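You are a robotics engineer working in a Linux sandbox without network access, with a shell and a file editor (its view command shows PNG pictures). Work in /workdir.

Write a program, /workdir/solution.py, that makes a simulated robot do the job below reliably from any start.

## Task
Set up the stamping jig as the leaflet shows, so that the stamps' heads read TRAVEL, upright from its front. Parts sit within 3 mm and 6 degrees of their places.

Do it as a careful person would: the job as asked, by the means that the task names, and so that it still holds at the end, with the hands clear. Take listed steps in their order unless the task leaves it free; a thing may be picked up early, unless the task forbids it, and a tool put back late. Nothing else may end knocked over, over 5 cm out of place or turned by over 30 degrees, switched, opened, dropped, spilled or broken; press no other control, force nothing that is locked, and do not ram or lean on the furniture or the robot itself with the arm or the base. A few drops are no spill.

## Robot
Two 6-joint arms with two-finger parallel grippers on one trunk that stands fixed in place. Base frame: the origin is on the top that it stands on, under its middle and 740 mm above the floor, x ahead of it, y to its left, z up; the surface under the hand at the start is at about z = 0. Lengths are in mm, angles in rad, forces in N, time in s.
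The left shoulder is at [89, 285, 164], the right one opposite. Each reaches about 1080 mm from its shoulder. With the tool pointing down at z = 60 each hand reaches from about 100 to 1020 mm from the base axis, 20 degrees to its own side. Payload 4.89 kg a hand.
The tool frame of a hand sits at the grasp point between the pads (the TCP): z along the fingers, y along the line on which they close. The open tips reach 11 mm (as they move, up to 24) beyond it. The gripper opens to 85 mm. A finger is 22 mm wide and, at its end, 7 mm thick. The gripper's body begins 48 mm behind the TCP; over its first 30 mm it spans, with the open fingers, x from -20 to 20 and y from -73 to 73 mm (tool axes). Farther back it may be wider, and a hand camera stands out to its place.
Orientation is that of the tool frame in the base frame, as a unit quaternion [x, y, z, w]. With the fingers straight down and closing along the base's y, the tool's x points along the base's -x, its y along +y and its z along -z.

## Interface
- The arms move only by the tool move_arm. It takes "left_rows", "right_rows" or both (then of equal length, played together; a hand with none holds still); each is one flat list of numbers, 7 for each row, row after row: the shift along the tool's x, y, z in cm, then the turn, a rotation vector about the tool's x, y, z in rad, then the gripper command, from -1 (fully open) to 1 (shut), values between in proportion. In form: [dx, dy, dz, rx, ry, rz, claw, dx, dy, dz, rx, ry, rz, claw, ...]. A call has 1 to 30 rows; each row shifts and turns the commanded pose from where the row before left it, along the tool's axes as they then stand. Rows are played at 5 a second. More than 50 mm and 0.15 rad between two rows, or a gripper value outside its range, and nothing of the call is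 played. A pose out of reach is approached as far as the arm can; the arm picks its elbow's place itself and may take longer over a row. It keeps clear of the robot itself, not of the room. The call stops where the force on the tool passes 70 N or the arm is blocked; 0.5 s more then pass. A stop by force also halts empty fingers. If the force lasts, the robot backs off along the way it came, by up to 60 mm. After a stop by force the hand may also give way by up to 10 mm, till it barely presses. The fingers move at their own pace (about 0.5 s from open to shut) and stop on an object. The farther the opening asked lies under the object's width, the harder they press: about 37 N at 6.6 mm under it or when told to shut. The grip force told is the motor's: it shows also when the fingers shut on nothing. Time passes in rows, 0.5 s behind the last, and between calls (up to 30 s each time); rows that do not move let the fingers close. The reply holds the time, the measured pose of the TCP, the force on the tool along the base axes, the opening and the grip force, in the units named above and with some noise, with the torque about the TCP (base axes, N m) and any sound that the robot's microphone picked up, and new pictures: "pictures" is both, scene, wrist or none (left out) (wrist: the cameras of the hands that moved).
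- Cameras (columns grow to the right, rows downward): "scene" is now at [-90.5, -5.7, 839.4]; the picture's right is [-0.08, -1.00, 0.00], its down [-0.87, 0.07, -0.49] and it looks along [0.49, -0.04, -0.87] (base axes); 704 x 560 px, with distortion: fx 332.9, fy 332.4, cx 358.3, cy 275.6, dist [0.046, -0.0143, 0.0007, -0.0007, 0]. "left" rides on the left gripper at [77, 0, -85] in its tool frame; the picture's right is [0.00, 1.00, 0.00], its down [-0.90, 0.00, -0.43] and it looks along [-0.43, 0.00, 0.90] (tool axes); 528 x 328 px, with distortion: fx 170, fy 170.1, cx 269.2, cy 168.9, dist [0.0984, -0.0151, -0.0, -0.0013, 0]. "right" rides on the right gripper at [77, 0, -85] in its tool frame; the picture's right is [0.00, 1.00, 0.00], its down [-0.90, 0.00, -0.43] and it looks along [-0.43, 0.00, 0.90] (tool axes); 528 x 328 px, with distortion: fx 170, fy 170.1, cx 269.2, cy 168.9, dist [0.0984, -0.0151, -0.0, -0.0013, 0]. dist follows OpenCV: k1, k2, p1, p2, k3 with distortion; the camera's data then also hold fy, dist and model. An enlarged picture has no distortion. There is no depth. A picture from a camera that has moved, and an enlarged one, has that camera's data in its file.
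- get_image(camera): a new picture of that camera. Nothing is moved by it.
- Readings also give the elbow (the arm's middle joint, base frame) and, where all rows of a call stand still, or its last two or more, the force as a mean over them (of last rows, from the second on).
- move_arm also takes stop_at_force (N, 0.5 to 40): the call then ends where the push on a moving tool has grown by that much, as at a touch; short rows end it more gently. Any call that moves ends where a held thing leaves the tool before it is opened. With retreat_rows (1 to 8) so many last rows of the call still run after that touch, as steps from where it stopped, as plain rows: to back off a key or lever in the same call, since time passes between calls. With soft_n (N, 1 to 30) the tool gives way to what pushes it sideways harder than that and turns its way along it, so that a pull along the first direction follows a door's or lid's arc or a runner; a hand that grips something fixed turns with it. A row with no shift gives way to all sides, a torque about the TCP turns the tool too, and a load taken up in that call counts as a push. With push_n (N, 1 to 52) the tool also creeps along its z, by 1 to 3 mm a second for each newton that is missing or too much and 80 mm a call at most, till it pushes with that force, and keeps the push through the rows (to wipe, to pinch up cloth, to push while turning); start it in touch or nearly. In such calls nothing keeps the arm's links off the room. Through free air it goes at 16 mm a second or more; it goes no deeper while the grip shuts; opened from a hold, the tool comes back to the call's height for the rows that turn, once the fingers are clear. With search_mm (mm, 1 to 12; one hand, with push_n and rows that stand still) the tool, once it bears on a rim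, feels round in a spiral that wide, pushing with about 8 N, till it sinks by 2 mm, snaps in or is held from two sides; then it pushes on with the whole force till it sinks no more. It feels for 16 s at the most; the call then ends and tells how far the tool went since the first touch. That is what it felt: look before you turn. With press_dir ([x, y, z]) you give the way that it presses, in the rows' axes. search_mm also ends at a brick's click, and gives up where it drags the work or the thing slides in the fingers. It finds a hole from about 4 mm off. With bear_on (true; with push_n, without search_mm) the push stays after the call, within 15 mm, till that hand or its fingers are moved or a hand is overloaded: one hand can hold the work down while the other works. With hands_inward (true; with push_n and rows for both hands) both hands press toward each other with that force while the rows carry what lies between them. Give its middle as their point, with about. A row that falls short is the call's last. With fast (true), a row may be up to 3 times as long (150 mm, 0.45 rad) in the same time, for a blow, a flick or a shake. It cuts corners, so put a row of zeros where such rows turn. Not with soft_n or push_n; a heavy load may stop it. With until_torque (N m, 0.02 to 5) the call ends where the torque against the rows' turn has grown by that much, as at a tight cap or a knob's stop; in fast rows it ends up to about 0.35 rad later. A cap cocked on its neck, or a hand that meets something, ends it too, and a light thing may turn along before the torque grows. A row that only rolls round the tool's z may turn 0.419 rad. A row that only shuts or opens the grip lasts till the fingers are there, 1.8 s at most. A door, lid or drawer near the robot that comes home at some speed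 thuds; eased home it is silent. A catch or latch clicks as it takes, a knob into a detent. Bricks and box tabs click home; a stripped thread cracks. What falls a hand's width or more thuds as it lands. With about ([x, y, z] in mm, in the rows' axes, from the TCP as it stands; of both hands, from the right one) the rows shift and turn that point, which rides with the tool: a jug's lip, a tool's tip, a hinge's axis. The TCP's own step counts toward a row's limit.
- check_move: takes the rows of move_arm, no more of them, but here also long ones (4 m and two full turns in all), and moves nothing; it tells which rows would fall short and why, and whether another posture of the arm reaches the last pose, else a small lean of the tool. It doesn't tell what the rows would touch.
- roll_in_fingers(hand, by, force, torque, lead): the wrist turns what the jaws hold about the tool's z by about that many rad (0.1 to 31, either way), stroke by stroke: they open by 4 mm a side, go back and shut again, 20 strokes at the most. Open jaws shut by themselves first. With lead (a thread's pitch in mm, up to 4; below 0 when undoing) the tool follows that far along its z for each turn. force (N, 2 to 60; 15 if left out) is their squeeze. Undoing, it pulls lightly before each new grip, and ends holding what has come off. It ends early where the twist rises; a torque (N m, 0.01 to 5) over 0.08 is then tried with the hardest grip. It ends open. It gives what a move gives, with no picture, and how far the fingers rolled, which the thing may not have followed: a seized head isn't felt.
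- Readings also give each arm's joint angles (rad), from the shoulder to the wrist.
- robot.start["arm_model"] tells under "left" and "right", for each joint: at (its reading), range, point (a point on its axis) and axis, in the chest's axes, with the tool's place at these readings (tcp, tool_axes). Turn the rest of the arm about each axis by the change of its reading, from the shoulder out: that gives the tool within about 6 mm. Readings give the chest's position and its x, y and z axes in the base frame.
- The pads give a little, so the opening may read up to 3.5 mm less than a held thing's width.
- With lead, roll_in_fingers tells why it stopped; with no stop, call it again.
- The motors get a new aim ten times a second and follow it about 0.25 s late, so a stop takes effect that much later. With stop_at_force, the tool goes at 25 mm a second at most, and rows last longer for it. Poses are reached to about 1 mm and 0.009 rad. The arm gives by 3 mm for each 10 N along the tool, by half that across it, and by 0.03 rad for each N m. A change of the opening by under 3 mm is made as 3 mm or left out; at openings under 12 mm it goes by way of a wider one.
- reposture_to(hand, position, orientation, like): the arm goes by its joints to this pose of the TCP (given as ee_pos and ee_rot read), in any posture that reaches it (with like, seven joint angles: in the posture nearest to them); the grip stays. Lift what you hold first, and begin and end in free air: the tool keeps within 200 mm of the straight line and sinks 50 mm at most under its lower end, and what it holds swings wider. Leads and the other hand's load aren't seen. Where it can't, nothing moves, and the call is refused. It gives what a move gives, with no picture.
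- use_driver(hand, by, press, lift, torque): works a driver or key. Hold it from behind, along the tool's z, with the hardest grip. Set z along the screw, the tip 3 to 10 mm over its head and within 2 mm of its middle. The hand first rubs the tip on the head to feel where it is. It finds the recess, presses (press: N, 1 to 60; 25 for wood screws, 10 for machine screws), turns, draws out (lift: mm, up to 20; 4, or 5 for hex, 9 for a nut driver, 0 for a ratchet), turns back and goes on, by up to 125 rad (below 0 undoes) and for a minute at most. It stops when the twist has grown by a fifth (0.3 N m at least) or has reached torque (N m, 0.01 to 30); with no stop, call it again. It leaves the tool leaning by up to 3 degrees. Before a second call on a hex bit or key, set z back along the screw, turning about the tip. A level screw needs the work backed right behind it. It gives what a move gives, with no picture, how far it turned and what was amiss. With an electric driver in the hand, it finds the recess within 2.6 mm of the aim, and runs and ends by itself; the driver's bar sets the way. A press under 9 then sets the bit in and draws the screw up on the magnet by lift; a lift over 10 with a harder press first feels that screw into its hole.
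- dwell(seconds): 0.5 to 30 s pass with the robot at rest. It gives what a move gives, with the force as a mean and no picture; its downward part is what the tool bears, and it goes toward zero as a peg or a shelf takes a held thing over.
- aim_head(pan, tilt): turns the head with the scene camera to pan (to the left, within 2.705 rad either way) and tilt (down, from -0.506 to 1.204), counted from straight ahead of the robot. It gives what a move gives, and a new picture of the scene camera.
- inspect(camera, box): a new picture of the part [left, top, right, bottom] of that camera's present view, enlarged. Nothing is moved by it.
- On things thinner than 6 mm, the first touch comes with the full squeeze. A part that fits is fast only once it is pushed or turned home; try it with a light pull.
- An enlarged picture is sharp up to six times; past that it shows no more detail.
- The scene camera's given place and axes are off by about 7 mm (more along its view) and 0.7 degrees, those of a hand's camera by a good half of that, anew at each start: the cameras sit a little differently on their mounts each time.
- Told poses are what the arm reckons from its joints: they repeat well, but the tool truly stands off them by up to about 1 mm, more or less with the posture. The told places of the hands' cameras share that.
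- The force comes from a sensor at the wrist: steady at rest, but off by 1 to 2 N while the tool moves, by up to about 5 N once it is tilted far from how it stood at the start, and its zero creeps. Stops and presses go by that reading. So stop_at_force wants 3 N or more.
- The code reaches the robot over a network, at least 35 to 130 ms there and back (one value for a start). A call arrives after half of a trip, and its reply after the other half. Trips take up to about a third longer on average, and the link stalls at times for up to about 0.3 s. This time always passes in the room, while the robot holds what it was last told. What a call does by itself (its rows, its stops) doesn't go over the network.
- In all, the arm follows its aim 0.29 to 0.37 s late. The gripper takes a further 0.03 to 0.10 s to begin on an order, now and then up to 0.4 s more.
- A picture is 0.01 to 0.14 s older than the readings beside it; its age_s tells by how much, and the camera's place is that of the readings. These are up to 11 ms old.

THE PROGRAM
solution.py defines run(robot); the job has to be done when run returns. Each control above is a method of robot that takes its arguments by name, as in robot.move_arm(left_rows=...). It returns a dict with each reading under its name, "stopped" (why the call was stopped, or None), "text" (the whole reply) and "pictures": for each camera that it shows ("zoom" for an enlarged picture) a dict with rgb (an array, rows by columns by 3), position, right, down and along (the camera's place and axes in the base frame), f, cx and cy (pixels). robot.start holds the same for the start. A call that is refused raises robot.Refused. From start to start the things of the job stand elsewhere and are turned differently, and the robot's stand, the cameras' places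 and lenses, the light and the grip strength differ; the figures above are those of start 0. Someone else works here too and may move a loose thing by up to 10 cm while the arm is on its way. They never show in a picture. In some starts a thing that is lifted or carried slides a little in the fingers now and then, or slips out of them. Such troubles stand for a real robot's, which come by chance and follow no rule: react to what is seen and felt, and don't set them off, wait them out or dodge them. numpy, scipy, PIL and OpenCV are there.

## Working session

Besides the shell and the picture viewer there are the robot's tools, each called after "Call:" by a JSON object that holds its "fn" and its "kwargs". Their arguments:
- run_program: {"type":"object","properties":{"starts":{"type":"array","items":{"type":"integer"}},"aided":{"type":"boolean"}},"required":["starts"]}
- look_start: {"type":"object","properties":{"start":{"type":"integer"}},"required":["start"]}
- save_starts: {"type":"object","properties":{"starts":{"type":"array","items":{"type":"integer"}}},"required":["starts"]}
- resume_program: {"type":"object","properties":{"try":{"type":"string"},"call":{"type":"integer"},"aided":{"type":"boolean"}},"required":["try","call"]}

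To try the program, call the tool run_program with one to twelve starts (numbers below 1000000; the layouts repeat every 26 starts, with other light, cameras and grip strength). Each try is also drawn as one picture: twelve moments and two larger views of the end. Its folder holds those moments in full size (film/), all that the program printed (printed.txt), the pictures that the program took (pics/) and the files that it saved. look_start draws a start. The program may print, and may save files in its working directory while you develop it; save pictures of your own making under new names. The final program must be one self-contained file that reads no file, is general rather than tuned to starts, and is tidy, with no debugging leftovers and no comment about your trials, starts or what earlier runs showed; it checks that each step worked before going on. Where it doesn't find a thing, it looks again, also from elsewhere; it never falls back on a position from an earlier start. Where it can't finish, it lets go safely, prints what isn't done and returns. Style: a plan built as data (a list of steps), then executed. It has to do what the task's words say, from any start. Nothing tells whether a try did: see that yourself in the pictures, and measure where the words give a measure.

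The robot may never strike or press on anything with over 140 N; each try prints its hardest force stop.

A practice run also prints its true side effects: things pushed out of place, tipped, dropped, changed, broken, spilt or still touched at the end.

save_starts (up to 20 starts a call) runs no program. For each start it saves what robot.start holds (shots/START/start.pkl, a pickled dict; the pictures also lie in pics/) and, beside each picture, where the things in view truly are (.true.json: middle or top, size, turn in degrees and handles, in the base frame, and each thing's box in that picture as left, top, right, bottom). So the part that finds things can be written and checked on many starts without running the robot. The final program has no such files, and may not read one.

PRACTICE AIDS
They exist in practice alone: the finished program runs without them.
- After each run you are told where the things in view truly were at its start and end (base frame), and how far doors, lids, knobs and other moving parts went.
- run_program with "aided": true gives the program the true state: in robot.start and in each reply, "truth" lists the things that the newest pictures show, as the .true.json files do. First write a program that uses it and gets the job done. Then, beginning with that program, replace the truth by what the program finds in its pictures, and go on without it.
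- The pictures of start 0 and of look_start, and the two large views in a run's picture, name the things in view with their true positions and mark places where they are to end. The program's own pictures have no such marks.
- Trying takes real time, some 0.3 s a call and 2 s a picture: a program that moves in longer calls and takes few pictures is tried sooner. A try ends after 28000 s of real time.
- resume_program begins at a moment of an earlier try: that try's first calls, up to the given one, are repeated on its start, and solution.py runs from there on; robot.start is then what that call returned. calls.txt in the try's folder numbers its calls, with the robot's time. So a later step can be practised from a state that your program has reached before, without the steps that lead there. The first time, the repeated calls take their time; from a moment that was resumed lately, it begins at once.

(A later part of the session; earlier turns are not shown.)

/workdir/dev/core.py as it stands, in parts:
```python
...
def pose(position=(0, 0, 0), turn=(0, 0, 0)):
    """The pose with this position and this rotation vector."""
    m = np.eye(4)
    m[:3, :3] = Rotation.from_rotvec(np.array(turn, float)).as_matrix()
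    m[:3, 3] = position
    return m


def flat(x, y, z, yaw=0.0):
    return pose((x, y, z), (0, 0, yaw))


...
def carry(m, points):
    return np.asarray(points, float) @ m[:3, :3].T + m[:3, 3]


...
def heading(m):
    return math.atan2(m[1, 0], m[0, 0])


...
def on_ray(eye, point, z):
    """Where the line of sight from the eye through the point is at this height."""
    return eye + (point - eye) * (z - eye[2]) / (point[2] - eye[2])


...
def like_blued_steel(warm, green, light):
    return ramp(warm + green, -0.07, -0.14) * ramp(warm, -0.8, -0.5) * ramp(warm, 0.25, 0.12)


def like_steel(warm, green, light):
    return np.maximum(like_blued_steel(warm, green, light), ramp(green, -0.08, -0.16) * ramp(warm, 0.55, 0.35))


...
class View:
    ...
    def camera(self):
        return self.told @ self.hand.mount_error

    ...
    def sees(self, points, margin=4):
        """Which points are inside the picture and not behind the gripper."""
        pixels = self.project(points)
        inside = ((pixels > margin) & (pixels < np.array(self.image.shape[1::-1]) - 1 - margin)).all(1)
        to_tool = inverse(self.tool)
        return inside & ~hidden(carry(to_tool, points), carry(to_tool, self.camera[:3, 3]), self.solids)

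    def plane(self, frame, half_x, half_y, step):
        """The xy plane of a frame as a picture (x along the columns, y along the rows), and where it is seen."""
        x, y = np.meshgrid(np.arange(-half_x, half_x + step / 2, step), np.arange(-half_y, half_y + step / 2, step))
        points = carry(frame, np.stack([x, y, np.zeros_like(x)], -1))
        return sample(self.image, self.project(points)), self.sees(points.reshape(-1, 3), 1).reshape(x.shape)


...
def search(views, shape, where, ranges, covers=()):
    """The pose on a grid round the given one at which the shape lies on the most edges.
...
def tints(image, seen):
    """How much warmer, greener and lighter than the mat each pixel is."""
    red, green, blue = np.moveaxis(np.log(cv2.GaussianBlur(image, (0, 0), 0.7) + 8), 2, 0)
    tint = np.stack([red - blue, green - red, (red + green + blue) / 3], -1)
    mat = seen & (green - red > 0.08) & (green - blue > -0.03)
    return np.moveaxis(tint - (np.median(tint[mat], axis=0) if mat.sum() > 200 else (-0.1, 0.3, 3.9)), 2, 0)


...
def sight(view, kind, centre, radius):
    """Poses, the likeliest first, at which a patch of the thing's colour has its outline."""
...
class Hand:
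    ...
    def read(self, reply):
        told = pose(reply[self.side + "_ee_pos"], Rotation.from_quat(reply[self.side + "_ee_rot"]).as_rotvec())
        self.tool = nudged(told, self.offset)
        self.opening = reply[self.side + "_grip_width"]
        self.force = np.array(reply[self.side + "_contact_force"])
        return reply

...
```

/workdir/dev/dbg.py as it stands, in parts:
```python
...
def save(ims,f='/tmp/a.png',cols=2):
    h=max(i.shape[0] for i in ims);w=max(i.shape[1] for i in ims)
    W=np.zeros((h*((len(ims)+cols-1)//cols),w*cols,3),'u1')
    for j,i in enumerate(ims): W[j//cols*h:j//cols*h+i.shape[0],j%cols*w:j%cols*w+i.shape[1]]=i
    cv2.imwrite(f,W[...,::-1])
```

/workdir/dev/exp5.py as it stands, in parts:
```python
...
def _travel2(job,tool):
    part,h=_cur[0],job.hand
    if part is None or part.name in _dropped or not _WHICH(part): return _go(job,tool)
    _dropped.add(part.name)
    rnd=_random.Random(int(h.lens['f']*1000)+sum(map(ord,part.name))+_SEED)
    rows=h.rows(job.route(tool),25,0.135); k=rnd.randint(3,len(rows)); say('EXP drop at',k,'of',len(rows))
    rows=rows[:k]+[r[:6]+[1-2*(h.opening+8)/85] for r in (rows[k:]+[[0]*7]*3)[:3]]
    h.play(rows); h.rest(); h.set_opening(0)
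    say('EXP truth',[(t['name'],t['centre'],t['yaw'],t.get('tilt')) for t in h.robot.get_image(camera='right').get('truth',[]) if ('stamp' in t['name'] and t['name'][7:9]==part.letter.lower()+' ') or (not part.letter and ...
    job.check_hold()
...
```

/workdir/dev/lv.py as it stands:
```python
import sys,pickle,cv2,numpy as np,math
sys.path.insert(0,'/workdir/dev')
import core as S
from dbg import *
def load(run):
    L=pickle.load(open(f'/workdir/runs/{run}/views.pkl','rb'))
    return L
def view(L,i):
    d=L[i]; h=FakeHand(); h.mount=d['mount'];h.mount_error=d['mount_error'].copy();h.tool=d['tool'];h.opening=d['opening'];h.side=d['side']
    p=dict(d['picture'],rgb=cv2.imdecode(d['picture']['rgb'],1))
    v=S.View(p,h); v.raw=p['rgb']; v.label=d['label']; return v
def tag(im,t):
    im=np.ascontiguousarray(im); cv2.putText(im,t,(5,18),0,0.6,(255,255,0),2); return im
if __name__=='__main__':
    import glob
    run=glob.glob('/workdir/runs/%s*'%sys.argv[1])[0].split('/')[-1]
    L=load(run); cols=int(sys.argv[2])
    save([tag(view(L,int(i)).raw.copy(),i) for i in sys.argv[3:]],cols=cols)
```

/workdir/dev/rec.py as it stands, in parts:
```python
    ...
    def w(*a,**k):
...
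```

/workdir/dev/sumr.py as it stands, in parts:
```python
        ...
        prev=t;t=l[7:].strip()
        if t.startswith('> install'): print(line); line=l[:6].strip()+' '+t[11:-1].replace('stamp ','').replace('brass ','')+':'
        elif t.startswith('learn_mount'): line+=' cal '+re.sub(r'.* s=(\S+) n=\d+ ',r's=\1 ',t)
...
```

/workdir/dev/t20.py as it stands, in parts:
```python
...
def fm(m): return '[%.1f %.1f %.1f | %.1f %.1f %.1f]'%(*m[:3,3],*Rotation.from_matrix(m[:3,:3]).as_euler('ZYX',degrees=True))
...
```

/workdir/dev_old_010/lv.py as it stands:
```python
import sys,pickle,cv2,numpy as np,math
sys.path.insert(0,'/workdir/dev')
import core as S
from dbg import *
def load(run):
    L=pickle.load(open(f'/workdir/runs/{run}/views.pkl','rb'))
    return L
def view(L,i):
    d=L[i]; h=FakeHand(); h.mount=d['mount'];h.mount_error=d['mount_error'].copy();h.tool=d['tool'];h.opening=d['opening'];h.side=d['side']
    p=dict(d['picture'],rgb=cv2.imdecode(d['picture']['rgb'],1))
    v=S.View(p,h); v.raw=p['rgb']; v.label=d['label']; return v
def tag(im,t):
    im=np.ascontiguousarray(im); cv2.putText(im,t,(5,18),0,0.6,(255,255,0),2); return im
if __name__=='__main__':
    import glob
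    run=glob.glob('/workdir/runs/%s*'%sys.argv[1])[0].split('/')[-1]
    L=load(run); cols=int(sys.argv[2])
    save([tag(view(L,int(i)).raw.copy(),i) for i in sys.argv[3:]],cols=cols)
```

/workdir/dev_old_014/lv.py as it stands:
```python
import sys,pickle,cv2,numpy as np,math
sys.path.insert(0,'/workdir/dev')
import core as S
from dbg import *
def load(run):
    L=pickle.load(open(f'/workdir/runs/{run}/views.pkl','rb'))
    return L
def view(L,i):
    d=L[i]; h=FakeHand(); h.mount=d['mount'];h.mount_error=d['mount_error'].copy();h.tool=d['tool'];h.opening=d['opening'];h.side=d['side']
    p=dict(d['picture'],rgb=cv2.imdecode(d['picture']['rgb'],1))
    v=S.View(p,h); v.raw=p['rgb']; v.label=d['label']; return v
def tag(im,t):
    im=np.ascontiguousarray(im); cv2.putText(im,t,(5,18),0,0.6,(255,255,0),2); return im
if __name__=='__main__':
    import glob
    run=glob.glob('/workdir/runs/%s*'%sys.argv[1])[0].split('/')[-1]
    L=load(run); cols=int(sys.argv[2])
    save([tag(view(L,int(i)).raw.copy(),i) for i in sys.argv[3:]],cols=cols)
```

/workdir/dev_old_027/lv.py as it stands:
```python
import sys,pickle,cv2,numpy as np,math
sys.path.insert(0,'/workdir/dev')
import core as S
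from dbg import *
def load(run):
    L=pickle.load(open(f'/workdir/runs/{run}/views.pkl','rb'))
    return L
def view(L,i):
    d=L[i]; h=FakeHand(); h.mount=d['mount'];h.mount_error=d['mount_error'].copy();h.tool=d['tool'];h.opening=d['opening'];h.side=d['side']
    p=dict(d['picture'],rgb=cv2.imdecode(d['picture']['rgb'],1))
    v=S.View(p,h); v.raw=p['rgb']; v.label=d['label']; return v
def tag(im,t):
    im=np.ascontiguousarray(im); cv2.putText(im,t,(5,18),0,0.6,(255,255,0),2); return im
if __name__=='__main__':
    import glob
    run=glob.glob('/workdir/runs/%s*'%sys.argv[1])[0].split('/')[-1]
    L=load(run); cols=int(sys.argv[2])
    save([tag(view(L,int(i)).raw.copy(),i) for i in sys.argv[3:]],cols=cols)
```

```bash
cd /workdir && cat > dev/tr2.sh <<'EOF'
#!/bin/bash
# tr2.sh RUN FROM TO : very compact trace
grep "> pick\|! pick\|sink\|STOPPED\|> drag\|drag_clear \|EXP\|> make_room\|SOUND\|measure_grip\|> lay_aside\|! set_down\|! put\|> put\|! drag\|not found\|top_side  *->\|bevel" /workdir/runs/$1*/trace.txt | awk -v a=$2 -v b=$3 '$1>=a && $1<=b' | sed 's/stopped in row//; s/; the commanded pose.*\( \[[^]]*\] \[[^]]*\] [0-9.]*\)$/\1/; s/(right hand)//; s/  */ /g; s/the right hand did not get there//; s/the force on the tool changed by as much as was asked/force/; s/(v[0-9, v]*)//; s/ F=.*//; s/(stamp [A-Z], //' | grep -v "STOPPED.*force.*" | cut -c1-${4:-120}
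EOF
chmod +x dev/tr2.sh; dev/tr2.sh 031_start7 70 1000 | head -75
```

```text
 85.1 EXP truth [('long brass tag', [264.0, 123.0, 1.0], 90.0, 0)]
 91.7 > pick (brass tag, brass tag20.0[264.9 123.1 -1.2 | -89.7 -0.8 1.0], )
 113.4 sink (28.50, 2.00, 6) -> True [263.8 93.8 40.8 | -89.4 44.9 0.1]
 113.4 ! pick the fingers did not get down round the brass tag
 121.6 > pick (brass tag, brass tag20.0[264.5 123.0 1.6 | -90.3 -5.4 0.5], )
 135.5 sink (28.50, 2.00, 6) -> True [264.8 95.2 41.2 | -89.5 45.0 0.3]
 135.5 ! pick the fingers did not get down round the brass tag
 140.2 > make_room (brass tag)
 143.7 > drag_clear (brass tag, brass tag20.0[264.9 122.8 -1.4 | -89.7 -0.8 1.2])
 161.4 sink (14, 1.50, 4) -> True [257.1 122.6 25.7 | -0.1 0.2 -0.0]
 174.6 > pick (brass tag, brass tag20.0[237.8 146.0 0.8 | -88.9 4.6 -0.3], )
 194.7 sink (28.50, 2.00, 6) -> True [239.2 139.5 24.9 | 90.4 44.9 -0.2]
 194.7 ! pick the fingers did not get down round the brass tag
 203.0 > pick (brass tag, brass tag20.0[238.1 146.5 -2.2 | -89.6 1.0 1.4], )
 225.2 sink (28.50, 2.00, 6) -> True [238.3 140.0 24.9 | 90.6 45.0 0.0]
 227.6 > put (brass tag)
 230.4 STOPPED 11 : the held thing left the tool [273.9, 124.2, 110.8] [0.6, 0.5, 0.5] 0.0
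 230.4 SOUND heard: thud
 230.4 ! put the part slipped out of the fingers
 241.9 > pick (brass tag, brass tag20.0[201.3 123.8 -3.0 | 115.1 -1.5 -1.6], )
 262.3 sink (28.50, 2.00, 6) -> True [197.6 130.9 25.1 | -65.2 45.0 0.2]
 264.6 > put (brass tag)
 265.9 STOPPED 3 : the held thing left the tool [198.0, 130.2, 95.6] [0.0, 0.9, 0.6] 0.0
 265.9 ! put the part slipped out of the fingers
 273.3 > pick (brass tag, brass tag20.0[204.7 122.1 -1.7 | 108.3 1.2 -1.1], )
 295.3 sink (28.50, 2.00, 6) -> True [201.2 130.6 25.0 | -71.5 45.1 0.2]
 297.6 > put (brass tag)
 301.9 measure_grip () -> None [25.1 0.7 -12.3 | -179.9 44.8 0.0]
 312.9 ! put the brass tag slipped out of the fingers
 314.4 STOPPED 1 : the held thing left the tool [309.9, 139.0, 62.9] [0.3, -0.9, 0.9] 0.0
 322.4 > pick (brass tag, brass tag20.0[290.0 131.3 15.8 | 90.9 0.0 -0.4], )
 337.5 sink (28.50, 2.00, 6) -> True [290.5 130.8 49.9 | -89.5 45.2 -0.3]
 337.5 ! pick the fingers did not get down round the brass tag
 342.1 > make_room (brass tag)
 345.4 > drag_clear (brass tag, brass tag20.0[289.9 131.5 16.5 | 91.0 -0.4 -0.5])
 362.9 sink (14, 1.50, 4) -> True [281.8 152.6 41.3 | 1.1 -0.2 0.1]
 375.8 > pick (brass tag, brass tag20.0[277.9 145.1 11.1 | 90.0 -0.7 -2.6], )
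 392.8 sink (28.50, 2.00, 6) -> True [276.8 152.1 40.4 | 85.3 44.6 -6.8]
 392.8 ! pick the fingers did not get down round the brass tag
 401.0 > pick (brass tag, brass tag20.0[278.7 145.3 9.6 | 90.0 -0.9 -2.3], )
 413.1 ! pick  ( 3 : force)
 417.9 > make_room (brass tag)
 421.3 > drag_clear (brass tag, brass tag20.0[278.8 145.3 8.3 | 90.2 -2.4 -2.2])
 438.0 sink (14, 1.50, 4) -> True [271.0 122.3 40.0 | 0.3 0.0 -0.1]
 453.4 > pick (brass tag, brass tag20.0[265.9 146.3 0.1 | 90.9 -4.9 -0.7], )
 465.5 ! pick  ( 2 : force)
 473.7 > pick (brass tag, brass tag20.0[266.3 145.5 -1.4 | 90.0 -0.7 -1.8], )
 495.6 sink (28.50, 2.00, 6) -> True [266.5 215.2 41.2 | 90.2 44.9 -0.4]
 495.6 ! pick the fingers did not get down round the brass tag
 500.4 > make_room (brass tag)
 503.7 > drag_clear (brass tag, brass tag20.0[265.7 145.7 1.1 | 90.7 -5.2 -0.6])
 522.1 sink (14, 1.50, 4) -> True [256.5 185.5 25.8 | 0.2 0.2 -0.1]
 535.1 > pick (brass tag, brass tag20.0[248.7 175.2 1.2 | 90.8 -4.9 0.7], )
 557.8 sink (28.50, 2.00, 6) -> True [249.5 239.8 35.1 | 90.6 45.1 0.1]
 557.8 ! pick the fingers did not get down round the brass tag
 566.1 > pick (brass tag, brass tag20.0[249.0 175.2 -0.5 | 90.6 -3.0 -1.0], )
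 581.1 sink (28.50, 2.00, 6) -> True [249.1 239.5 34.3 | 89.7 44.5 -0.5]
 581.1 ! pick the fingers did not get down round the brass tag
 585.9 > make_room (brass tag)
 589.2 > drag_clear (brass tag, brass tag20.0[248.7 175.2 0.9 | 90.8 -4.4 0.2])
 607.0 sink (14, 1.50, 4) -> True [240.6 134.3 25.4 | 0.4 0.3 -0.1]
 620.1 > pick (brass tag, brass tag20.0[242.2 208.6 1.1 | 90.7 -4.6 0.3], )
 638.2 sink (28.50, 2.00, 6) -> True [242.9 200.8 25.0 | 90.2 45.2 0.0]
 638.2 ! pick the fingers did not get down round the brass tag
 646.5 > pick (brass tag, brass tag20.0[242.7 208.5 -1.5 | 90.0 -0.7 -1.7], )
 666.6 sink (28.50, 2.00, 6) -> True [243.0 200.0 24.9 | 89.8 44.8 -0.3]
 669.0 > put (brass tag)
 671.3 STOPPED 9 : the held thing left the tool [260.1, 154.5, 167.3] [-0.2, 0.7, 1.0] 0.0
 671.3 SOUND heard: thud
 671.3 ! put the part slipped out of the fingers
 681.3 > pick (brass tag, brass tag20.0[264.9 188.2 1.8 | 90.4 -4.4 0.4], )
 693.4 ! pick  ( 2 : force)
 698.2 > make_room (brass tag)
 701.6 > drag_clear (brass tag, brass tag20.0[265.3 188.4 1.0 | 90.3 -4.1 -0.3])
 719.7 sink (14, 1.50, 4) -> True [258.0 188.1 25.7 | 0.5 -0.1 0.2]
```

```bash
cd /workdir && dev/tr2.sh 031_start1 70 720 | grep -v "measure_grip\|> put" | head -60;  grep "STOPPED" runs/031_start1/trace.txt | awk '$1>700' | sed 's/STOPPED.*\( \[[^]]*\] \[[^]]*\] [0-9.]*\)$/\1/; s/  */ /g' | head -30 | tr '\n' ';'; grep "> drag\|> make_room\|! make_room\|! drag" runs/031_start1/trace.txt | awk '$1>700' | cut -c1-100 | head
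```

```text
 78.2 STOPPED 26 : the held thing left the tool [355.5, 68.3, 45.0] [0.0, 0.6, 0.4] 0.0
 85.8 > pick (brass tag, brass tag20.0[356.3 63.5 1.0 | -35.0 -5.6 -0.2], )
 102.7 sink (28.50, 2.00, 6) -> True [380.3 48.2 40.0 | -34.2 45.0 0.1]
 102.7 ! pick the fingers did not get down round the brass tag
 111.3 > pick (brass tag, brass tag20.0[356.6 63.9 -2.1 | -34.4 -1.3 1.5], )
 126.3 sink (28.50, 2.00, 6) -> True [380.7 47.3 40.0 | -34.1 45.1 0.3]
 126.3 ! pick the fingers did not get down round the brass tag
 131.3 > make_room (brass tag)
 134.9 > drag_clear (brass tag, brass tag20.0[356.1 63.5 1.4 | -35.1 -5.6 -0.7])
 153.2 sink (14, 1.50, 4) -> True [351.4 56.8 25.1 | 55.4 0.3 0.1]
 167.0 > pick (brass tag, brass tag20.0[338.3 37.6 -2.5 | -33.8 -1.9 1.0], )
 192.5 sink (28.50, 2.00, 6) -> True [366.6 18.4 24.1 | -33.5 45.2 -0.4]
 207.9 sink (8.30, 1.00, 7) -> False [404.8 88.4 51.6 | -34.8 45.6 0.3]
 207.9 sink (-1.18, 2.00, 9) -> False [404.8 88.4 51.6 | -34.8 45.6 0.3]
 209.7 sink (9.82, 1.00, 6) -> True [404.8 88.3 49.5 | -34.9 45.5 0.2]
 225.1 > pick (stamp guide, stamp guide28.0[419.6 -242.1 9.8 | 72.1 0.0 -1.0], )
 241.1 sink (26.49, 4.00, 6) -> False [418.2 -241.6 38.5 | 72.0 -0.1 -4.9]
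 255.2 EXP truth [('stamp guide', [352.0, 63.0, 10.0], 145.0, 0)]
 262.1 > pick (stamp guide, stamp guide28.0[352.6 61.6 0.1 | -35.0 -0.2 0.4], )
 284.4 sink (26.64, 4.00, 6) -> True [352.6 62.1 37.7 | -35.2 -0.0 0.3]
 284.4 ! pick the fingers did not get down round the stamp guide
 292.2 > pick (stamp guide, stamp guide28.0[352.5 61.5 0.2 | -35.0 -0.1 0.5], )
 308.5 sink (26.40, 4.00, 6) -> True [373.1 47.7 38.2 | -35.0 -0.0 0.0]
 308.5 ! pick the fingers did not get down round the stamp guide
 313.6 > make_room (stamp guide)
 316.5 > drag_clear (stamp guide, stamp guide28.0[352.6 61.6 0.0 | -35.0 -0.2 0.3])
 333.8 sink (14, 1.50, 4) -> True [347.5 54.6 43.4 | 54.7 0.2 -0.3]
 347.3 > pick (stamp guide, stamp guide28.0[318.9 64.0 -0.1 | -35.9 -0.3 0.3], )
 361.8 sink (26.86, 4.00, 6) -> False [297.5 78.1 28.2 | -35.9 -0.4 7.3]
 375.1 sink (8.18, 1.00, 11) -> False [355.1 123.7 86.3 | -35.1 0.2 0.0]
 378.1 sink (21.18, 2.00, 9) -> False [354.9 123.6 64.8 | -35.1 0.2 0.0]
 380.1 sink (10.68, 1.00, 6) -> True [355.3 123.6 62.2 | -35.1 -0.3 0.1]
 389.2 > pick stamp12.0[390.7 241.3 4.0 | -90.2 0.0 -0.0](), )
 408.4 sink (30.24, 4.00, 6) -> False [391.4 237.2 77.1 | -90.1 -0.1 -0.1]
 430.4 sink (40, 1.50, 4) -> True [126.3 181.7 70.8 | 180.0 -0.5 16.9]
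 446.2 > pick stamp12.0[130.3 199.7 -1.1 | 93.8 -0.1 4.8], )
 465.2 sink (21.24, 4.00, 6) -> False [133.5 200.3 25.7 | 93.3 0.2 7.8]
 469.5 STOPPED 4 : the held thing left the tool [133.7, 201.6, 121.4] [-1.4, 0.5, -0.1] 0.0
 490.6 > pick stamp12.0[131.1 197.1 -1.0 | 48.6 -0.3 -4.5], )
 503.4 ! pick the stamp T is no longer where it was seen
 525.3 > pick stamp12.0[42.6 172.3 -1.1 | 49.9 0.3 2.4], )
 546.3 sink (21.68, 4.00, 6) -> False [43.5 171.6 24.3 | 49.9 -0.1 -0.0]
 562.0 sink (40, 1.50, 4) -> True [130.1 160.4 24.1 | -89.8 -0.0 0.1]
 582.3 > pick stamp12.0[131.7 159.8 -0.6 | -90.6 -0.8 0.8], )
 600.6 sink (28.77, 4.00, 6) -> False [131.0 130.1 26.0 | -90.7 44.9 -0.2]
 610.0 STOPPED 29 : the held thing left the tool [130.6, 135.1, 171.3] [1.0, -0.4, -1.2] 0.0
 610.0 SOUND heard: thud, thud
 610.0 ! set_down the part slipped out of the fingers
 643.5 > pick stamp12.0[196.0 148.3 -1.3 | 20.7 -0.3 -1.2], )
 659.6 sink (21.55, 4.00, 6) -> False [196.1 148.8 26.0 | 20.8 0.1 0.0]
 674.9 sink (40, 1.50, 4) -> True [129.8 160.6 26.0 | -89.7 0.1 0.1]
 695.6 > pick stamp12.0[130.9 158.8 -1.9 | -90.4 -1.5 0.2], )
 718.0 sink (28.81, 4.00, 6) -> False [129.9 130.5 25.0 | -90.3 44.7 -0.3]
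 736.4 [130.4, 132.9, 64.4] [0.5, 0.3, 0.4] 12.0; 793.4 [343.3, 131.5, 101.5] [-1.3, 0.4, 0.2] 12.0; 834.0 [126.3, 181.2, 72.8] [-2.4, 0.3, 0.1] 12.0; 997.7 [318.7, 180.3, 77.8] [-2.2, 0.5, 1.8] 23.1;1034.3 [290.5, 141.9, 78.0] [-1.2, 1.3, 0.9] 23.1;1070.3 [297.2, 166.4, 77.8] [-1.5, 0.7, 1.0] 0.0;1109.0 [298.8, 150.4, 77.9] [-1.2, 0.8, 1.1] 23.5;1145.4 [292.2, 155.3, 77.9] [-1.8, 0.2, 1.5] 0.0;1183.7 [319.1, 180.3, 77.8] [-2.4, 0.1, 1.4] 23.5;1219.6 [304.4, 175.6, 77.9] [-2.0, -0.2, 2.2] 0.0;1256.2 [311.8, 170.6, 78.0] [-0.9, 0.1, 1.3] 23.1;1291.0 [285.1, 146.1, 72.1] [-1.5, 1.1, 1.5] 0.0;1328.7 [305.7, 160.7, 77.9] [-1.8, 0.3, 1.9] 23.5;1364.5 [312.6, 185.1, 66.6] [0.4, 1.9, -1.4] 0.0;1403.0 [290.8, 140.8, 77.6] [-1.2, 0.6, 1.4] 23.5;1437.8 [298.7, 164.2, 85.9] [-2.1, 0.0, 1.3] 0.0;1476.2 [296.9, 150.0, 77.7] [-1.9, 0.2, 1.2] 23.1;1511.9 [291.4, 154.7, 77.7] [-2.5, -0.1, 1.2] 0.0;1557.8 [319.1, 181.8, 41.1] [-2.5, -0.5, 1.0] 23.1;1592.9 [290.9, 155.7, 77.9] [-1.7, -0.1, 1.5] 0.0;1039.1   > make_room (stamp R)
1054.7     > drag_clear (stamp R, stamp12.0[304.2 160.5 -1.0 | -125.9 -2.1 -1.8](v270, v275))
1070.3     ! drag_clear the right hand did not get there (stopped in row 21 (right hand): the force 
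1070.3   ! make_room the right hand did not get there (stopped in row 21 (right hand): the force on 
1114.0   > make_room (stamp R)
1129.8     > drag_clear (stamp R, stamp12.0[304.9 160.8 -2.1 | -125.5 -0.3 -1.9](v302, v307))
1145.4     ! drag_clear the right hand did not get there (stopped in row 21 (right hand): the force 
1145.4   ! make_room the right hand did not get there (stopped in row 21 (right hand): the force on 
1188.5   > make_room (stamp R)
1204.3     > drag_clear (stamp R, stamp12.0[304.2 160.3 0.1 | -125.9 -2.3 -1.3](v333, v338))
```

```bash
cd /workdir && awk '($1>=220 && $1<=242)||($1>=347 && $1<=362)' runs/031_start1/trace.txt | grep "refine\|settle" | sed 's/  */ /g' | cut -c1-120; awk '$1>=940 && $1<=990' runs/031_start1/trace.txt | grep -v "set_op\|read_st\|standing" | sed 's/  */ /g' | cut -c1-200 | head -40
```

```text
 225.1 settle_on ((v47, v48), stamp guide) -> Fit[419.6 -242.1 9.8 | 72.1 0.0 -1.0] s=0.91 n=325 
 234.5 refine ((v47, v48, v49, v50)) -> Fit[420.9 -242.4 10.1 | 72.0 -0.1 -5.0] s=0.93 n=640 
 234.5 refine ((v49, v50)) -> Fit[421.0 -242.3 10.1 | 72.0 -0.1 -5.0] s=0.93 n=318 
 347.3 settle_on ((v62, v63), stamp guide) -> Fit[318.9 64.0 -0.1 | -35.9 -0.3 0.3] s=0.93 n=368 
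 357.3 refine ((v62, v63, v64, v65)) -> Fit[320.5 66.1 -0.1 | -35.9 -0.6 7.4] s=0.88 n=675 
 357.3 refine ((v64, v65)) -> Fit[320.5 66.2 -0.1 | -35.9 -0.6 7.4] s=0.92 n=309 
 944.7 settle_on ((v222, v226), stamp) -> Fit[304.9 160.5 -0.1 | -125.6 -3.0 -0.7] s=0.75 n=128 
 944.7 > look_again (stamp12.0[304.9 160.5 -0.1 | -125.6 -3.0 -0.7](v222))
 944.7 refine ((v222, v227)) -> Fit[304.9 160.6 -0.3 | -125.4 -3.1 -0.6] s=0.73 n=116 
 944.7 refine ((v227)) -> Fit[305.0 160.6 -0.3 | -125.7 -3.1 -0.6] s=0.81 n=64 
 944.7 look_again -> stamp12.0[304.9 160.6 -0.3 | -125.4 -3.1 -0.6](v222, v227) 
 944.7 find_stray -> stamp12.0[304.9 160.6 -0.3 | -125.4 -3.1 -0.6](v222, v227) 
 944.7 find -> stamp12.0[304.9 160.6 -0.3 | -125.4 -3.1 -0.6](v222, v227) 
 944.7 > stand_up (stamp R, stamp12.0[304.9 160.6 -0.3 | -125.4 -3.1 -0.6](v222, v227))
 948.9 > choose_grasp (stamp R, stamp12.0[304.9 160.6 -0.3 | -125.4 -3.1 -0.6](v222, v227))
 948.9 choose_grasp -> 
 948.9 > pick (stamp R, stamp12.0[304.9 160.6 -0.3 | -125.4 -3.1 -0.6](v222, v227), )
 961.3 > look_again (stamp12.0[304.9 160.6 -0.3 | -125.4 -3.1 -0.6](v222, v227))
 961.3 refine ((v222, v227, v229)) -> Fit[305.4 160.1 0.1 | -126.9 -3.1 1.3] s=0.64 n=171 
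 961.3 refine ((v229)) -> Fit[305.0 160.4 0.1 | -125.6 -3.1 1.2] s=0.44 n=55 
 961.3 ! pick the stamp R is no longer where it was seen
 961.3 ! stand_up the stamp R is no longer where it was seen
 961.3 > back_off ()
 966.9 > find (stamp R)
 966.9 > find_stray (stamp R)
 969.6 sight (v234, stamp, 190) -> ([309.9 123.9 14.0 | 156.0 0.0 0.0], [403.9 64.6 14.0 | 144.0 0.0 0.0], [345.3 101.2 14.0 | 135.0 0.0 0.0], [373.0 80.6 14.0 | 132.0 0.0 0.0], [298.8 159.0 14.0 | 60
 969.6 settle_on ((v235), stamp) -> Fit[300.2 114.7 61.4 | 143.3 6.4 -0.4] s=0.62 n=146 
 969.6 settle_on ((v236), stamp) -> Fit[376.7 65.4 38.1 | -40.3 -29.5 2.5] s=0.55 n=134 
 969.6 settle_on ((v237), stamp) -> Fit[313.6 108.1 47.4 | -35.2 0.8 -0.3] s=0.50 n=121 
 969.6 settle_on ((v238), stamp) -> Fit[297.9 101.6 133.3 | -27.4 32.3 11.0] s=0.58 n=141 
 969.6 settle_on ((v239), stamp) -> Fit[312.0 165.0 -25.7 | -124.1 10.4 1.7] s=0.82 n=111 
 969.6 sight (v240, stamp rack, 190) -> ([338.8 265.8 0.0 | 54.0 0.0 0.0]) 
 981.3 settle_on ((v239, v242), stamp) -> Fit[304.9 160.7 -2.2 | -125.6 -0.9 -1.1] s=0.61 n=246 
 981.3 > look_again (stamp12.0[304.9 160.7 -2.2 | -125.6 -0.9 -1.1](v239))
 981.3 refine ((v239, v243)) -> Fit[304.5 160.7 -1.8 | -125.7 -1.5 -1.8] s=0.62 n=246 
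 981.3 refine ((v243)) -> Fit[304.4 160.6 -1.8 | -125.8 -1.5 -1.8] s=0.69 n=131 
 981.3 look_again -> stamp12.0[304.5 160.7 -1.8 | -125.7 -1.5 -1.8](v239, v243) 
 981.3 find_stray -> stamp12.0[304.5 160.7 -1.8 | -125.7 -1.5 -1.8](v239, v243) 
 981.3 find -> stamp12.0[304.5 160.7 -1.8 | -125.7 -1.5 -1.8](v239, v243) 
 981.3 > stand_up (stamp R, stamp12.0[304.5 160.7 -1.8 | -125.7 -1.5 -1.8](v239, v243))
 987.0 > choose_grasp (stamp R, stamp12.0[304.5 160.7 -1.8 | -125.7 -1.5 -1.8](v239, v243))
 987.0 choose_grasp -> 
 987.0 > pick (stamp R, stamp12.0[304.5 160.7 -1.8 | -125.7 -1.5 -1.8](v239, v243), )
```

```bash
cd /workdir && awk '$1>=895 && $1<=944' runs/031_start1/trace.txt | grep "EXP\|sight\|settle\|STOPPED" | sed 's/  */ /g; s/ 0.0 0.0\]/]/g' | cut -c1-260 | head -30; python3 dev/lv.py 031_start1 2 219 234
```

```text
 901.2 sight (v194, stamp, 290) -> ([308.3 124.8 14.0 | 144.0], [336.1 104.5 14.0 | 147.0], [297.2 160.6 14.0 | 54.0], [366.3 84.9 14.0 | 147.0], [399.8 61.9 14.0 | 144.0], [424.1 93.0 14.0 | 138.0], [279.2 142.8 14.0 | 153.0], [444.2 44.0 14.0 | 171.0]) 
 901.2 settle_on ((v195), stamp) -> Fit[298.7 144.2 105.2 | 147.0 26.1 5.8] s=0.73 n=130 
 901.2 settle_on ((v196), stamp) -> Fit[327.5 122.9 99.3 | 144.7 3.0 4.6] s=0.69 n=113 
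 901.2 settle_on ((v197), stamp) -> Fit[304.5 158.4 -5.5 | -124.6 2.1 -1.7] s=0.68 n=130 
 901.2 settle_on ((v198), stamp) -> Fit[308.2 136.7 99.0 | -35.2 -4.5 -4.8] s=0.78 n=99 
 901.2 settle_on ((v199), stamp) -> Fit[343.9 112.1 106.1 | -33.8 -18.0 -5.3] s=0.57 n=143 
 901.2 settle_on ((v200), stamp) -> Fit[404.4 112.0 57.2 | 144.5 1.9 0.4] s=0.51 n=101 
 901.2 settle_on ((v201), stamp) -> Fit[282.6 151.5 68.8 | -35.4 -1.9 -0.5] s=0.24 n=148 
 901.2 settle_on ((v202), stamp) -> Fit[440.0 56.3 37.8 | -25.6 21.9 -3.5] s=0.27 n=84 
 901.2 sight (v203, stamp rack, 290) -> ([359.0 297.0 0.0 | 90.0], [380.8 342.4 0.0 | 3.0], [366.9 246.8 0.0 | 156.0]) 
 920.3 settle_on ((v198, v205), stamp) -> Fit[312.0 128.6 54.3 | -36.0 3.4 -6.1] s=0.48 n=212 
 926.0 sight (v216, stamp, 290) -> ([406.6 64.5 14.0 | 138.0], [318.5 127.3 14.0 | 150.0], [337.5 105.9 14.0 | 123.0], [379.8 76.0 14.0 | 168.0], [295.2 129.5 14.0 | 3.0], [295.9 155.3 14.0 | 75.0], [423.5 48.0 14.0 | 0.0]) 
 926.0 settle_on ((v217), stamp) -> Fit[391.9 49.2 37.5 | -37.0 -23.7 -1.2] s=0.36 n=146 
 926.0 settle_on ((v218), stamp) -> Fit[309.3 108.9 58.8 | 144.2 0.5 -0.0] s=0.32 n=134 
 926.0 settle_on ((v219), stamp) -> Fit[340.3 99.8 1.3 | 129.0 33.1 -1.2] s=0.48 n=143 
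 926.0 settle_on ((v220), stamp) -> Fit[374.2 64.3 24.2 | -23.0 27.6 1.1] s=0.48 n=143 
 926.0 settle_on ((v221), stamp) -> Fit[305.9 124.8 6.6 | -9.1 28.9 -6.6] s=0.17 n=143 
 926.0 settle_on ((v222), stamp) -> Fit[304.2 160.8 0.5 | -123.8 -3.1 -0.8] s=0.64 n=56 
 926.0 settle_on ((v223), stamp) -> Fit[431.3 48.7 12.0 | -176.8 14.8 -0.5] s=0.27 n=109 
 926.0 sight (v224, stamp rack, 290) -> ([350.7 245.3 0.0 | 18.0], [365.0 -115.5 0.0 | 0.0], [344.0 -217.5 0.0 | 0.0]) 
```

View /tmp/a.png

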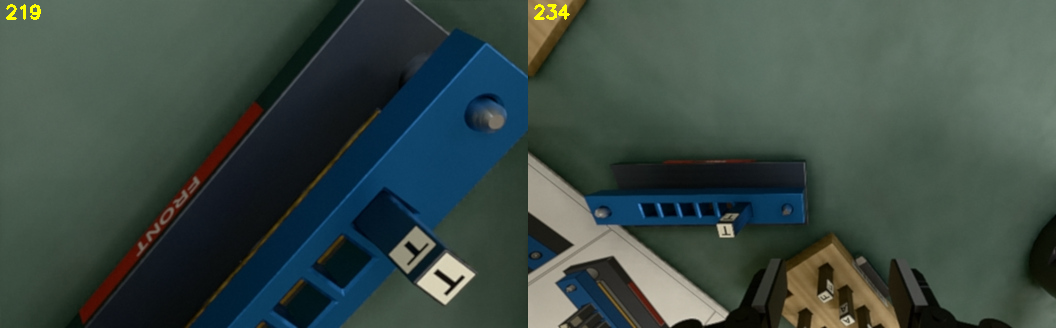

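```bash
cd /workdir && awk '$1>=868 && $1<=900' runs/031_start1/trace.txt | grep "EXP\|sight\|settle\|STOPPED" | sed 's/  */ /g; s/ 0.0 0.0\]/]/g' | cut -c1-200 | head -8; cd dev; cat > t25.py <<'EOF'
from t20 import *
run=sys.argv[1]; L=load(run); cx,cy=float(sys.argv[2]),float(sys.argv[3]); ims=[]
for i in sys.argv[4:]:
    v=view(L,int(i))
    image,seen=v.plane(S.flat(cx,cy,12),240,240,1.5); t=S.tints(image,seen)
    c=S.like_blued_steel(*t)*seen
    k=slice(110,210)
    ims+=[tag(cv2.resize(np.clip(image[k,k]*1.5,0,255).astype(np.uint8),(300,300)),i),cv2.resize(np.dstack([(c[k,k]*255).astype(np.uint8)]*3),(300,300))]
    print(i,fm(v.camera),[np.round(x[158:163,158:163].mean(),2) for x in t])
save(ims,cols=4)
EOF
python3 t25.py 031_start1 297 298 194 216
```

```text
 884.3 EXP truth [('letter r stamp', [297.0, 298.0, 6.0], 180.0, 90)]
 891.6 sight (v182, stamp, 190) -> () 
 891.6 sight (v183, stamp rack, 190) -> ([360.1 297.8 0.0 | 90.0], [363.9 348.1 0.0 | 153.0], [357.6 218.0 0.0 | 87.0]) 
194 [221.1 238.2 373.5 | 89.1 -0.2 154.4] [np.float32(0.06), np.float32(-0.15), np.float32(-0.66)]
216 [219.2 -3.1 372.7 | 89.3 0.1 154.4] [np.float32(0.17), np.float32(-0.19), np.float32(-0.66)]
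```

View /tmp/a.png

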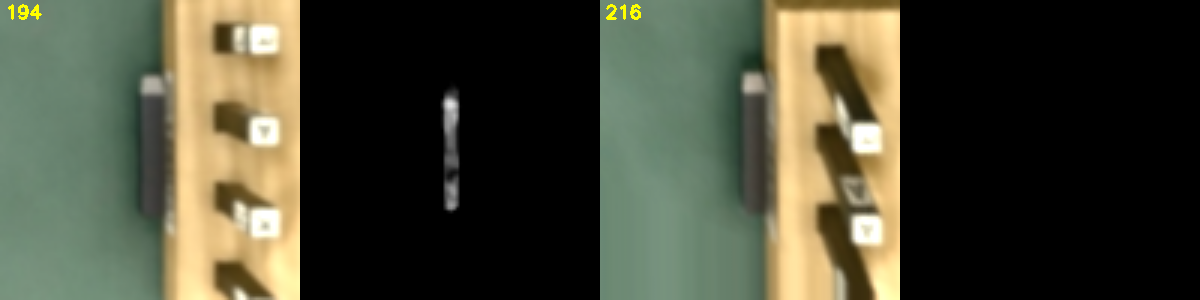

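```bash
cd /workdir/dev && cat > t26.py <<'EOF'
from t20 import *
import re,glob,pickle
D=[]
for d in sorted(glob.glob('../runs/0[123][0-9]_*')):
    run=d.split('/')[-1]
    try: T=open(d+'/trace.txt').read().split('\n')
    except: continue
    pend=[];last=None;items=[]
    for line in T:
        m=re.search(r'sight \(v(\d+), stamp, (\d+)\)',line)
        if m: pend.append((int(m[1]),int(m[2])))
        m=re.search(r'look_again\s+-> stamp12.0\[(.*?)\]',line)
        if m: last=[float(x) for x in m[1].replace('|','').split()]
        if 'no longer' in line or 'EXP drop' in line or '> install' in line: pend=[];last=None
        if re.search(r'set_opening \(0\) -> None 1[12]\.',line):
            if last and pend: items+=[(p,last) for p in pend[-2:]]
            pend=[];last=None
    if run=='031_start1': items+=[((i,r),[297,298,0,90,0,0]) for i,r in ((182,190),(194,290),(216,290),(234,190))]
    if not items: continue
    L=load(run)
    for (i,r),n in items:
        if 'standing' in L[i]['label']: continue
        D.append((run,i,r,n,L[i]))
pickle.dump(D,open('/tmp/lying.pkl','wb'))
import collections
R=collections.defaultdict(list)
for run,i,r,n,rec in D:
    v=view({0:rec},0); p=S.pose(n[:3],Rotation.from_euler('ZYX',n[3:],degrees=True).as_rotvec())
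    image,seen=v.plane(p@S.flat(4,0,12),120,120,1.5); t=S.tints(image,seen); k=(slice(78,83),slice(63,98))
    if seen[k].mean()<0.8: continue
    R[run].append([np.median(x[k]) for x in t])
for k,v in R.items(): v=np.array(v); print(k,len(v),'warm,green,light min',v.min(0).round(2),'max',v.max(0).round(2))
EOF
python3 t26.py
```

```text
026_start13 12 warm,green,light min [-0.23 -0.14 -0.76] max [-0.1  -0.01 -0.26]
027_start20 23 warm,green,light min [-0.1  -0.22 -0.81] max [ 0.08 -0.11  0.42]
027_start24 13 warm,green,light min [-0.17 -0.27 -1.1 ] max [ 0.44 -0.05  0.18]
031_start1 10 warm,green,light min [-0.08 -0.22 -0.71] max [ 0.19 -0.1   0.24]
031_start7 12 warm,green,light min [-0.08 -0.26 -0.69] max [0.16 0.05 0.28]
```

```bash
cd /workdir/dev && cat > t27.py <<'EOF'
from t20 import *
from dataclasses import replace
from multiprocessing import Pool
r=S.ramp
M={'blued':S.like_blued_steel,'steel':S.like_steel,
 'grey':lambda w,g,l: np.maximum(S.like_blued_steel(w,g,l), r(g,-0.06,-0.13)*r(w,0.5,0.3)*r(w,-0.7,-0.45)),
 'dark':lambda w,g,l: np.maximum(r(g,-0.06,-0.13),r(l,-0.3,-0.55))*r(w,0.5,0.3)*r(w,-0.7,-0.45),
 'dark2':lambda w,g,l: np.maximum(np.maximum(r(g,-0.06,-0.13),r(w+g,-0.07,-0.14)),r(l,-0.35,-0.6))*r(w,0.5,0.3)*r(w,-0.7,-0.45)*r(l,0.8,0.5)}
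D=pickle.load(open('/tmp/lying.pkl','rb'))
def f(d):
    run,i,rad,n,rec=d; v=view({0:rec},0); p=S.pose(n[:3],Rotation.from_euler('ZYX',n[3:],degrees=True).as_rotvec())
    if v.sees(S.carry(p,[(-25,0,12),(25,0,12)])).sum()<2: return None
    c=np.array(n[:2])+(17,-23); out=[]
    top=S.on_ray(v.camera[:3,3],S.carry(p,(0,0,12)),26)
    for k,m in M.items():
        ws=S.sight(v,replace(S.LYING_STAMP,colour=m),c,rad)
        hit=[j for j,w in enumerate(ws) if np.linalg.norm(w[:2,3]-top[:2])<16 and abs(math.sin(S.heading(w)-S.heading(p)))<0.2]
        out.append((hit[0] if hit else -1,len(ws)))
    return run,i,out
with Pool(8) as P_: res=[x for x in P_.map(f,D) if x]
for j,k in enumerate(M):
    ranks=np.array([o[2][j][0] for o in res]); print(k,len(ranks),'missed',[(o[0][1:3]+o[0][9:],o[1]) for o in res if o[2][j][0]<0],'mean rank',ranks[ranks>=0].mean().round(2),'max',ranks.max(),'cands',np.mean([o[2][j][1] for o in res]).round(1))
EOF
time python3 t27.py
```

```text
blued 70 missed [('2724', 70), ('2724', 165), ('311', 123), ('311', 182), ('311', 194), ('311', 216), ('317', 210), ('317', 437)] mean rank 0.44 max 6 cands 6.3
steel 70 missed [('317', 210), ('317', 317), ('317', 437)] mean rank 0.21 max 9 cands 8.8
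grey 70 missed [('317', 210), ('317', 317), ('317', 437)] mean rank 0.18 max 9 cands 8.7
dark 70 missed [('2720', 317), ('2720', 438), ('2724', 46), ('2724', 70), ('2724', 184), ('311', 194), ('311', 216), ('317', 210), ('317', 317), ('317', 437), ('317', 447)] mean rank 0.44 max 4 cands 9.9
dark2 70 missed [('2613', 100), ('2720', 317), ('2720', 438), ('2720', 504), ('311', 216), ('317', 210), ('317', 317), ('317', 437)] mean rank 0.52 max 8 cands 9.9
real	0m59.066s
user	1m53.887s
sys	0m1.785s
```

```bash
cd /workdir/dev && python3 - <<'EOF'
from t20 import *
D=pickle.load(open('/tmp/lying.pkl','rb')); ims=[]
for run,i,rad,n,rec in D:
    if run=='031_start7' and i in (210,317,437):
        v=view({0:rec},0); print(i,n,fm(v.camera))
        image,seen=v.plane(S.flat(n[0],n[1],n[2]+12),240,240,1.5); t=S.tints(image,seen); k=slice(110,210)
        c=S.like_steel(*t)*seen
        ims+=[tag(cv2.resize(np.clip(image[k,k]*1.8,0,255).astype(np.uint8),(240,240)),str(i)),cv2.resize(np.dstack([(c[k,k]*255).astype(np.uint8)]*3),(240,240))]
save(ims,cols=6)
EOF
```

```text
210 [239.4, 150.5, -0.2, -87.6, -0.0, 0.7] [226.6 200.3 248.4 | 2.2 0.1 154.1]
317 [223.3, 376.8, -0.3, 96.9, 0.8, 0.2] [201.5 418.4 248.7 | 7.0 0.1 154.5]
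437 [241.4, 163.7, -0.1, -102.3, 0.7, 2.3] [207.1 74.3 248.7 | 168.3 0.2 154.1]
```

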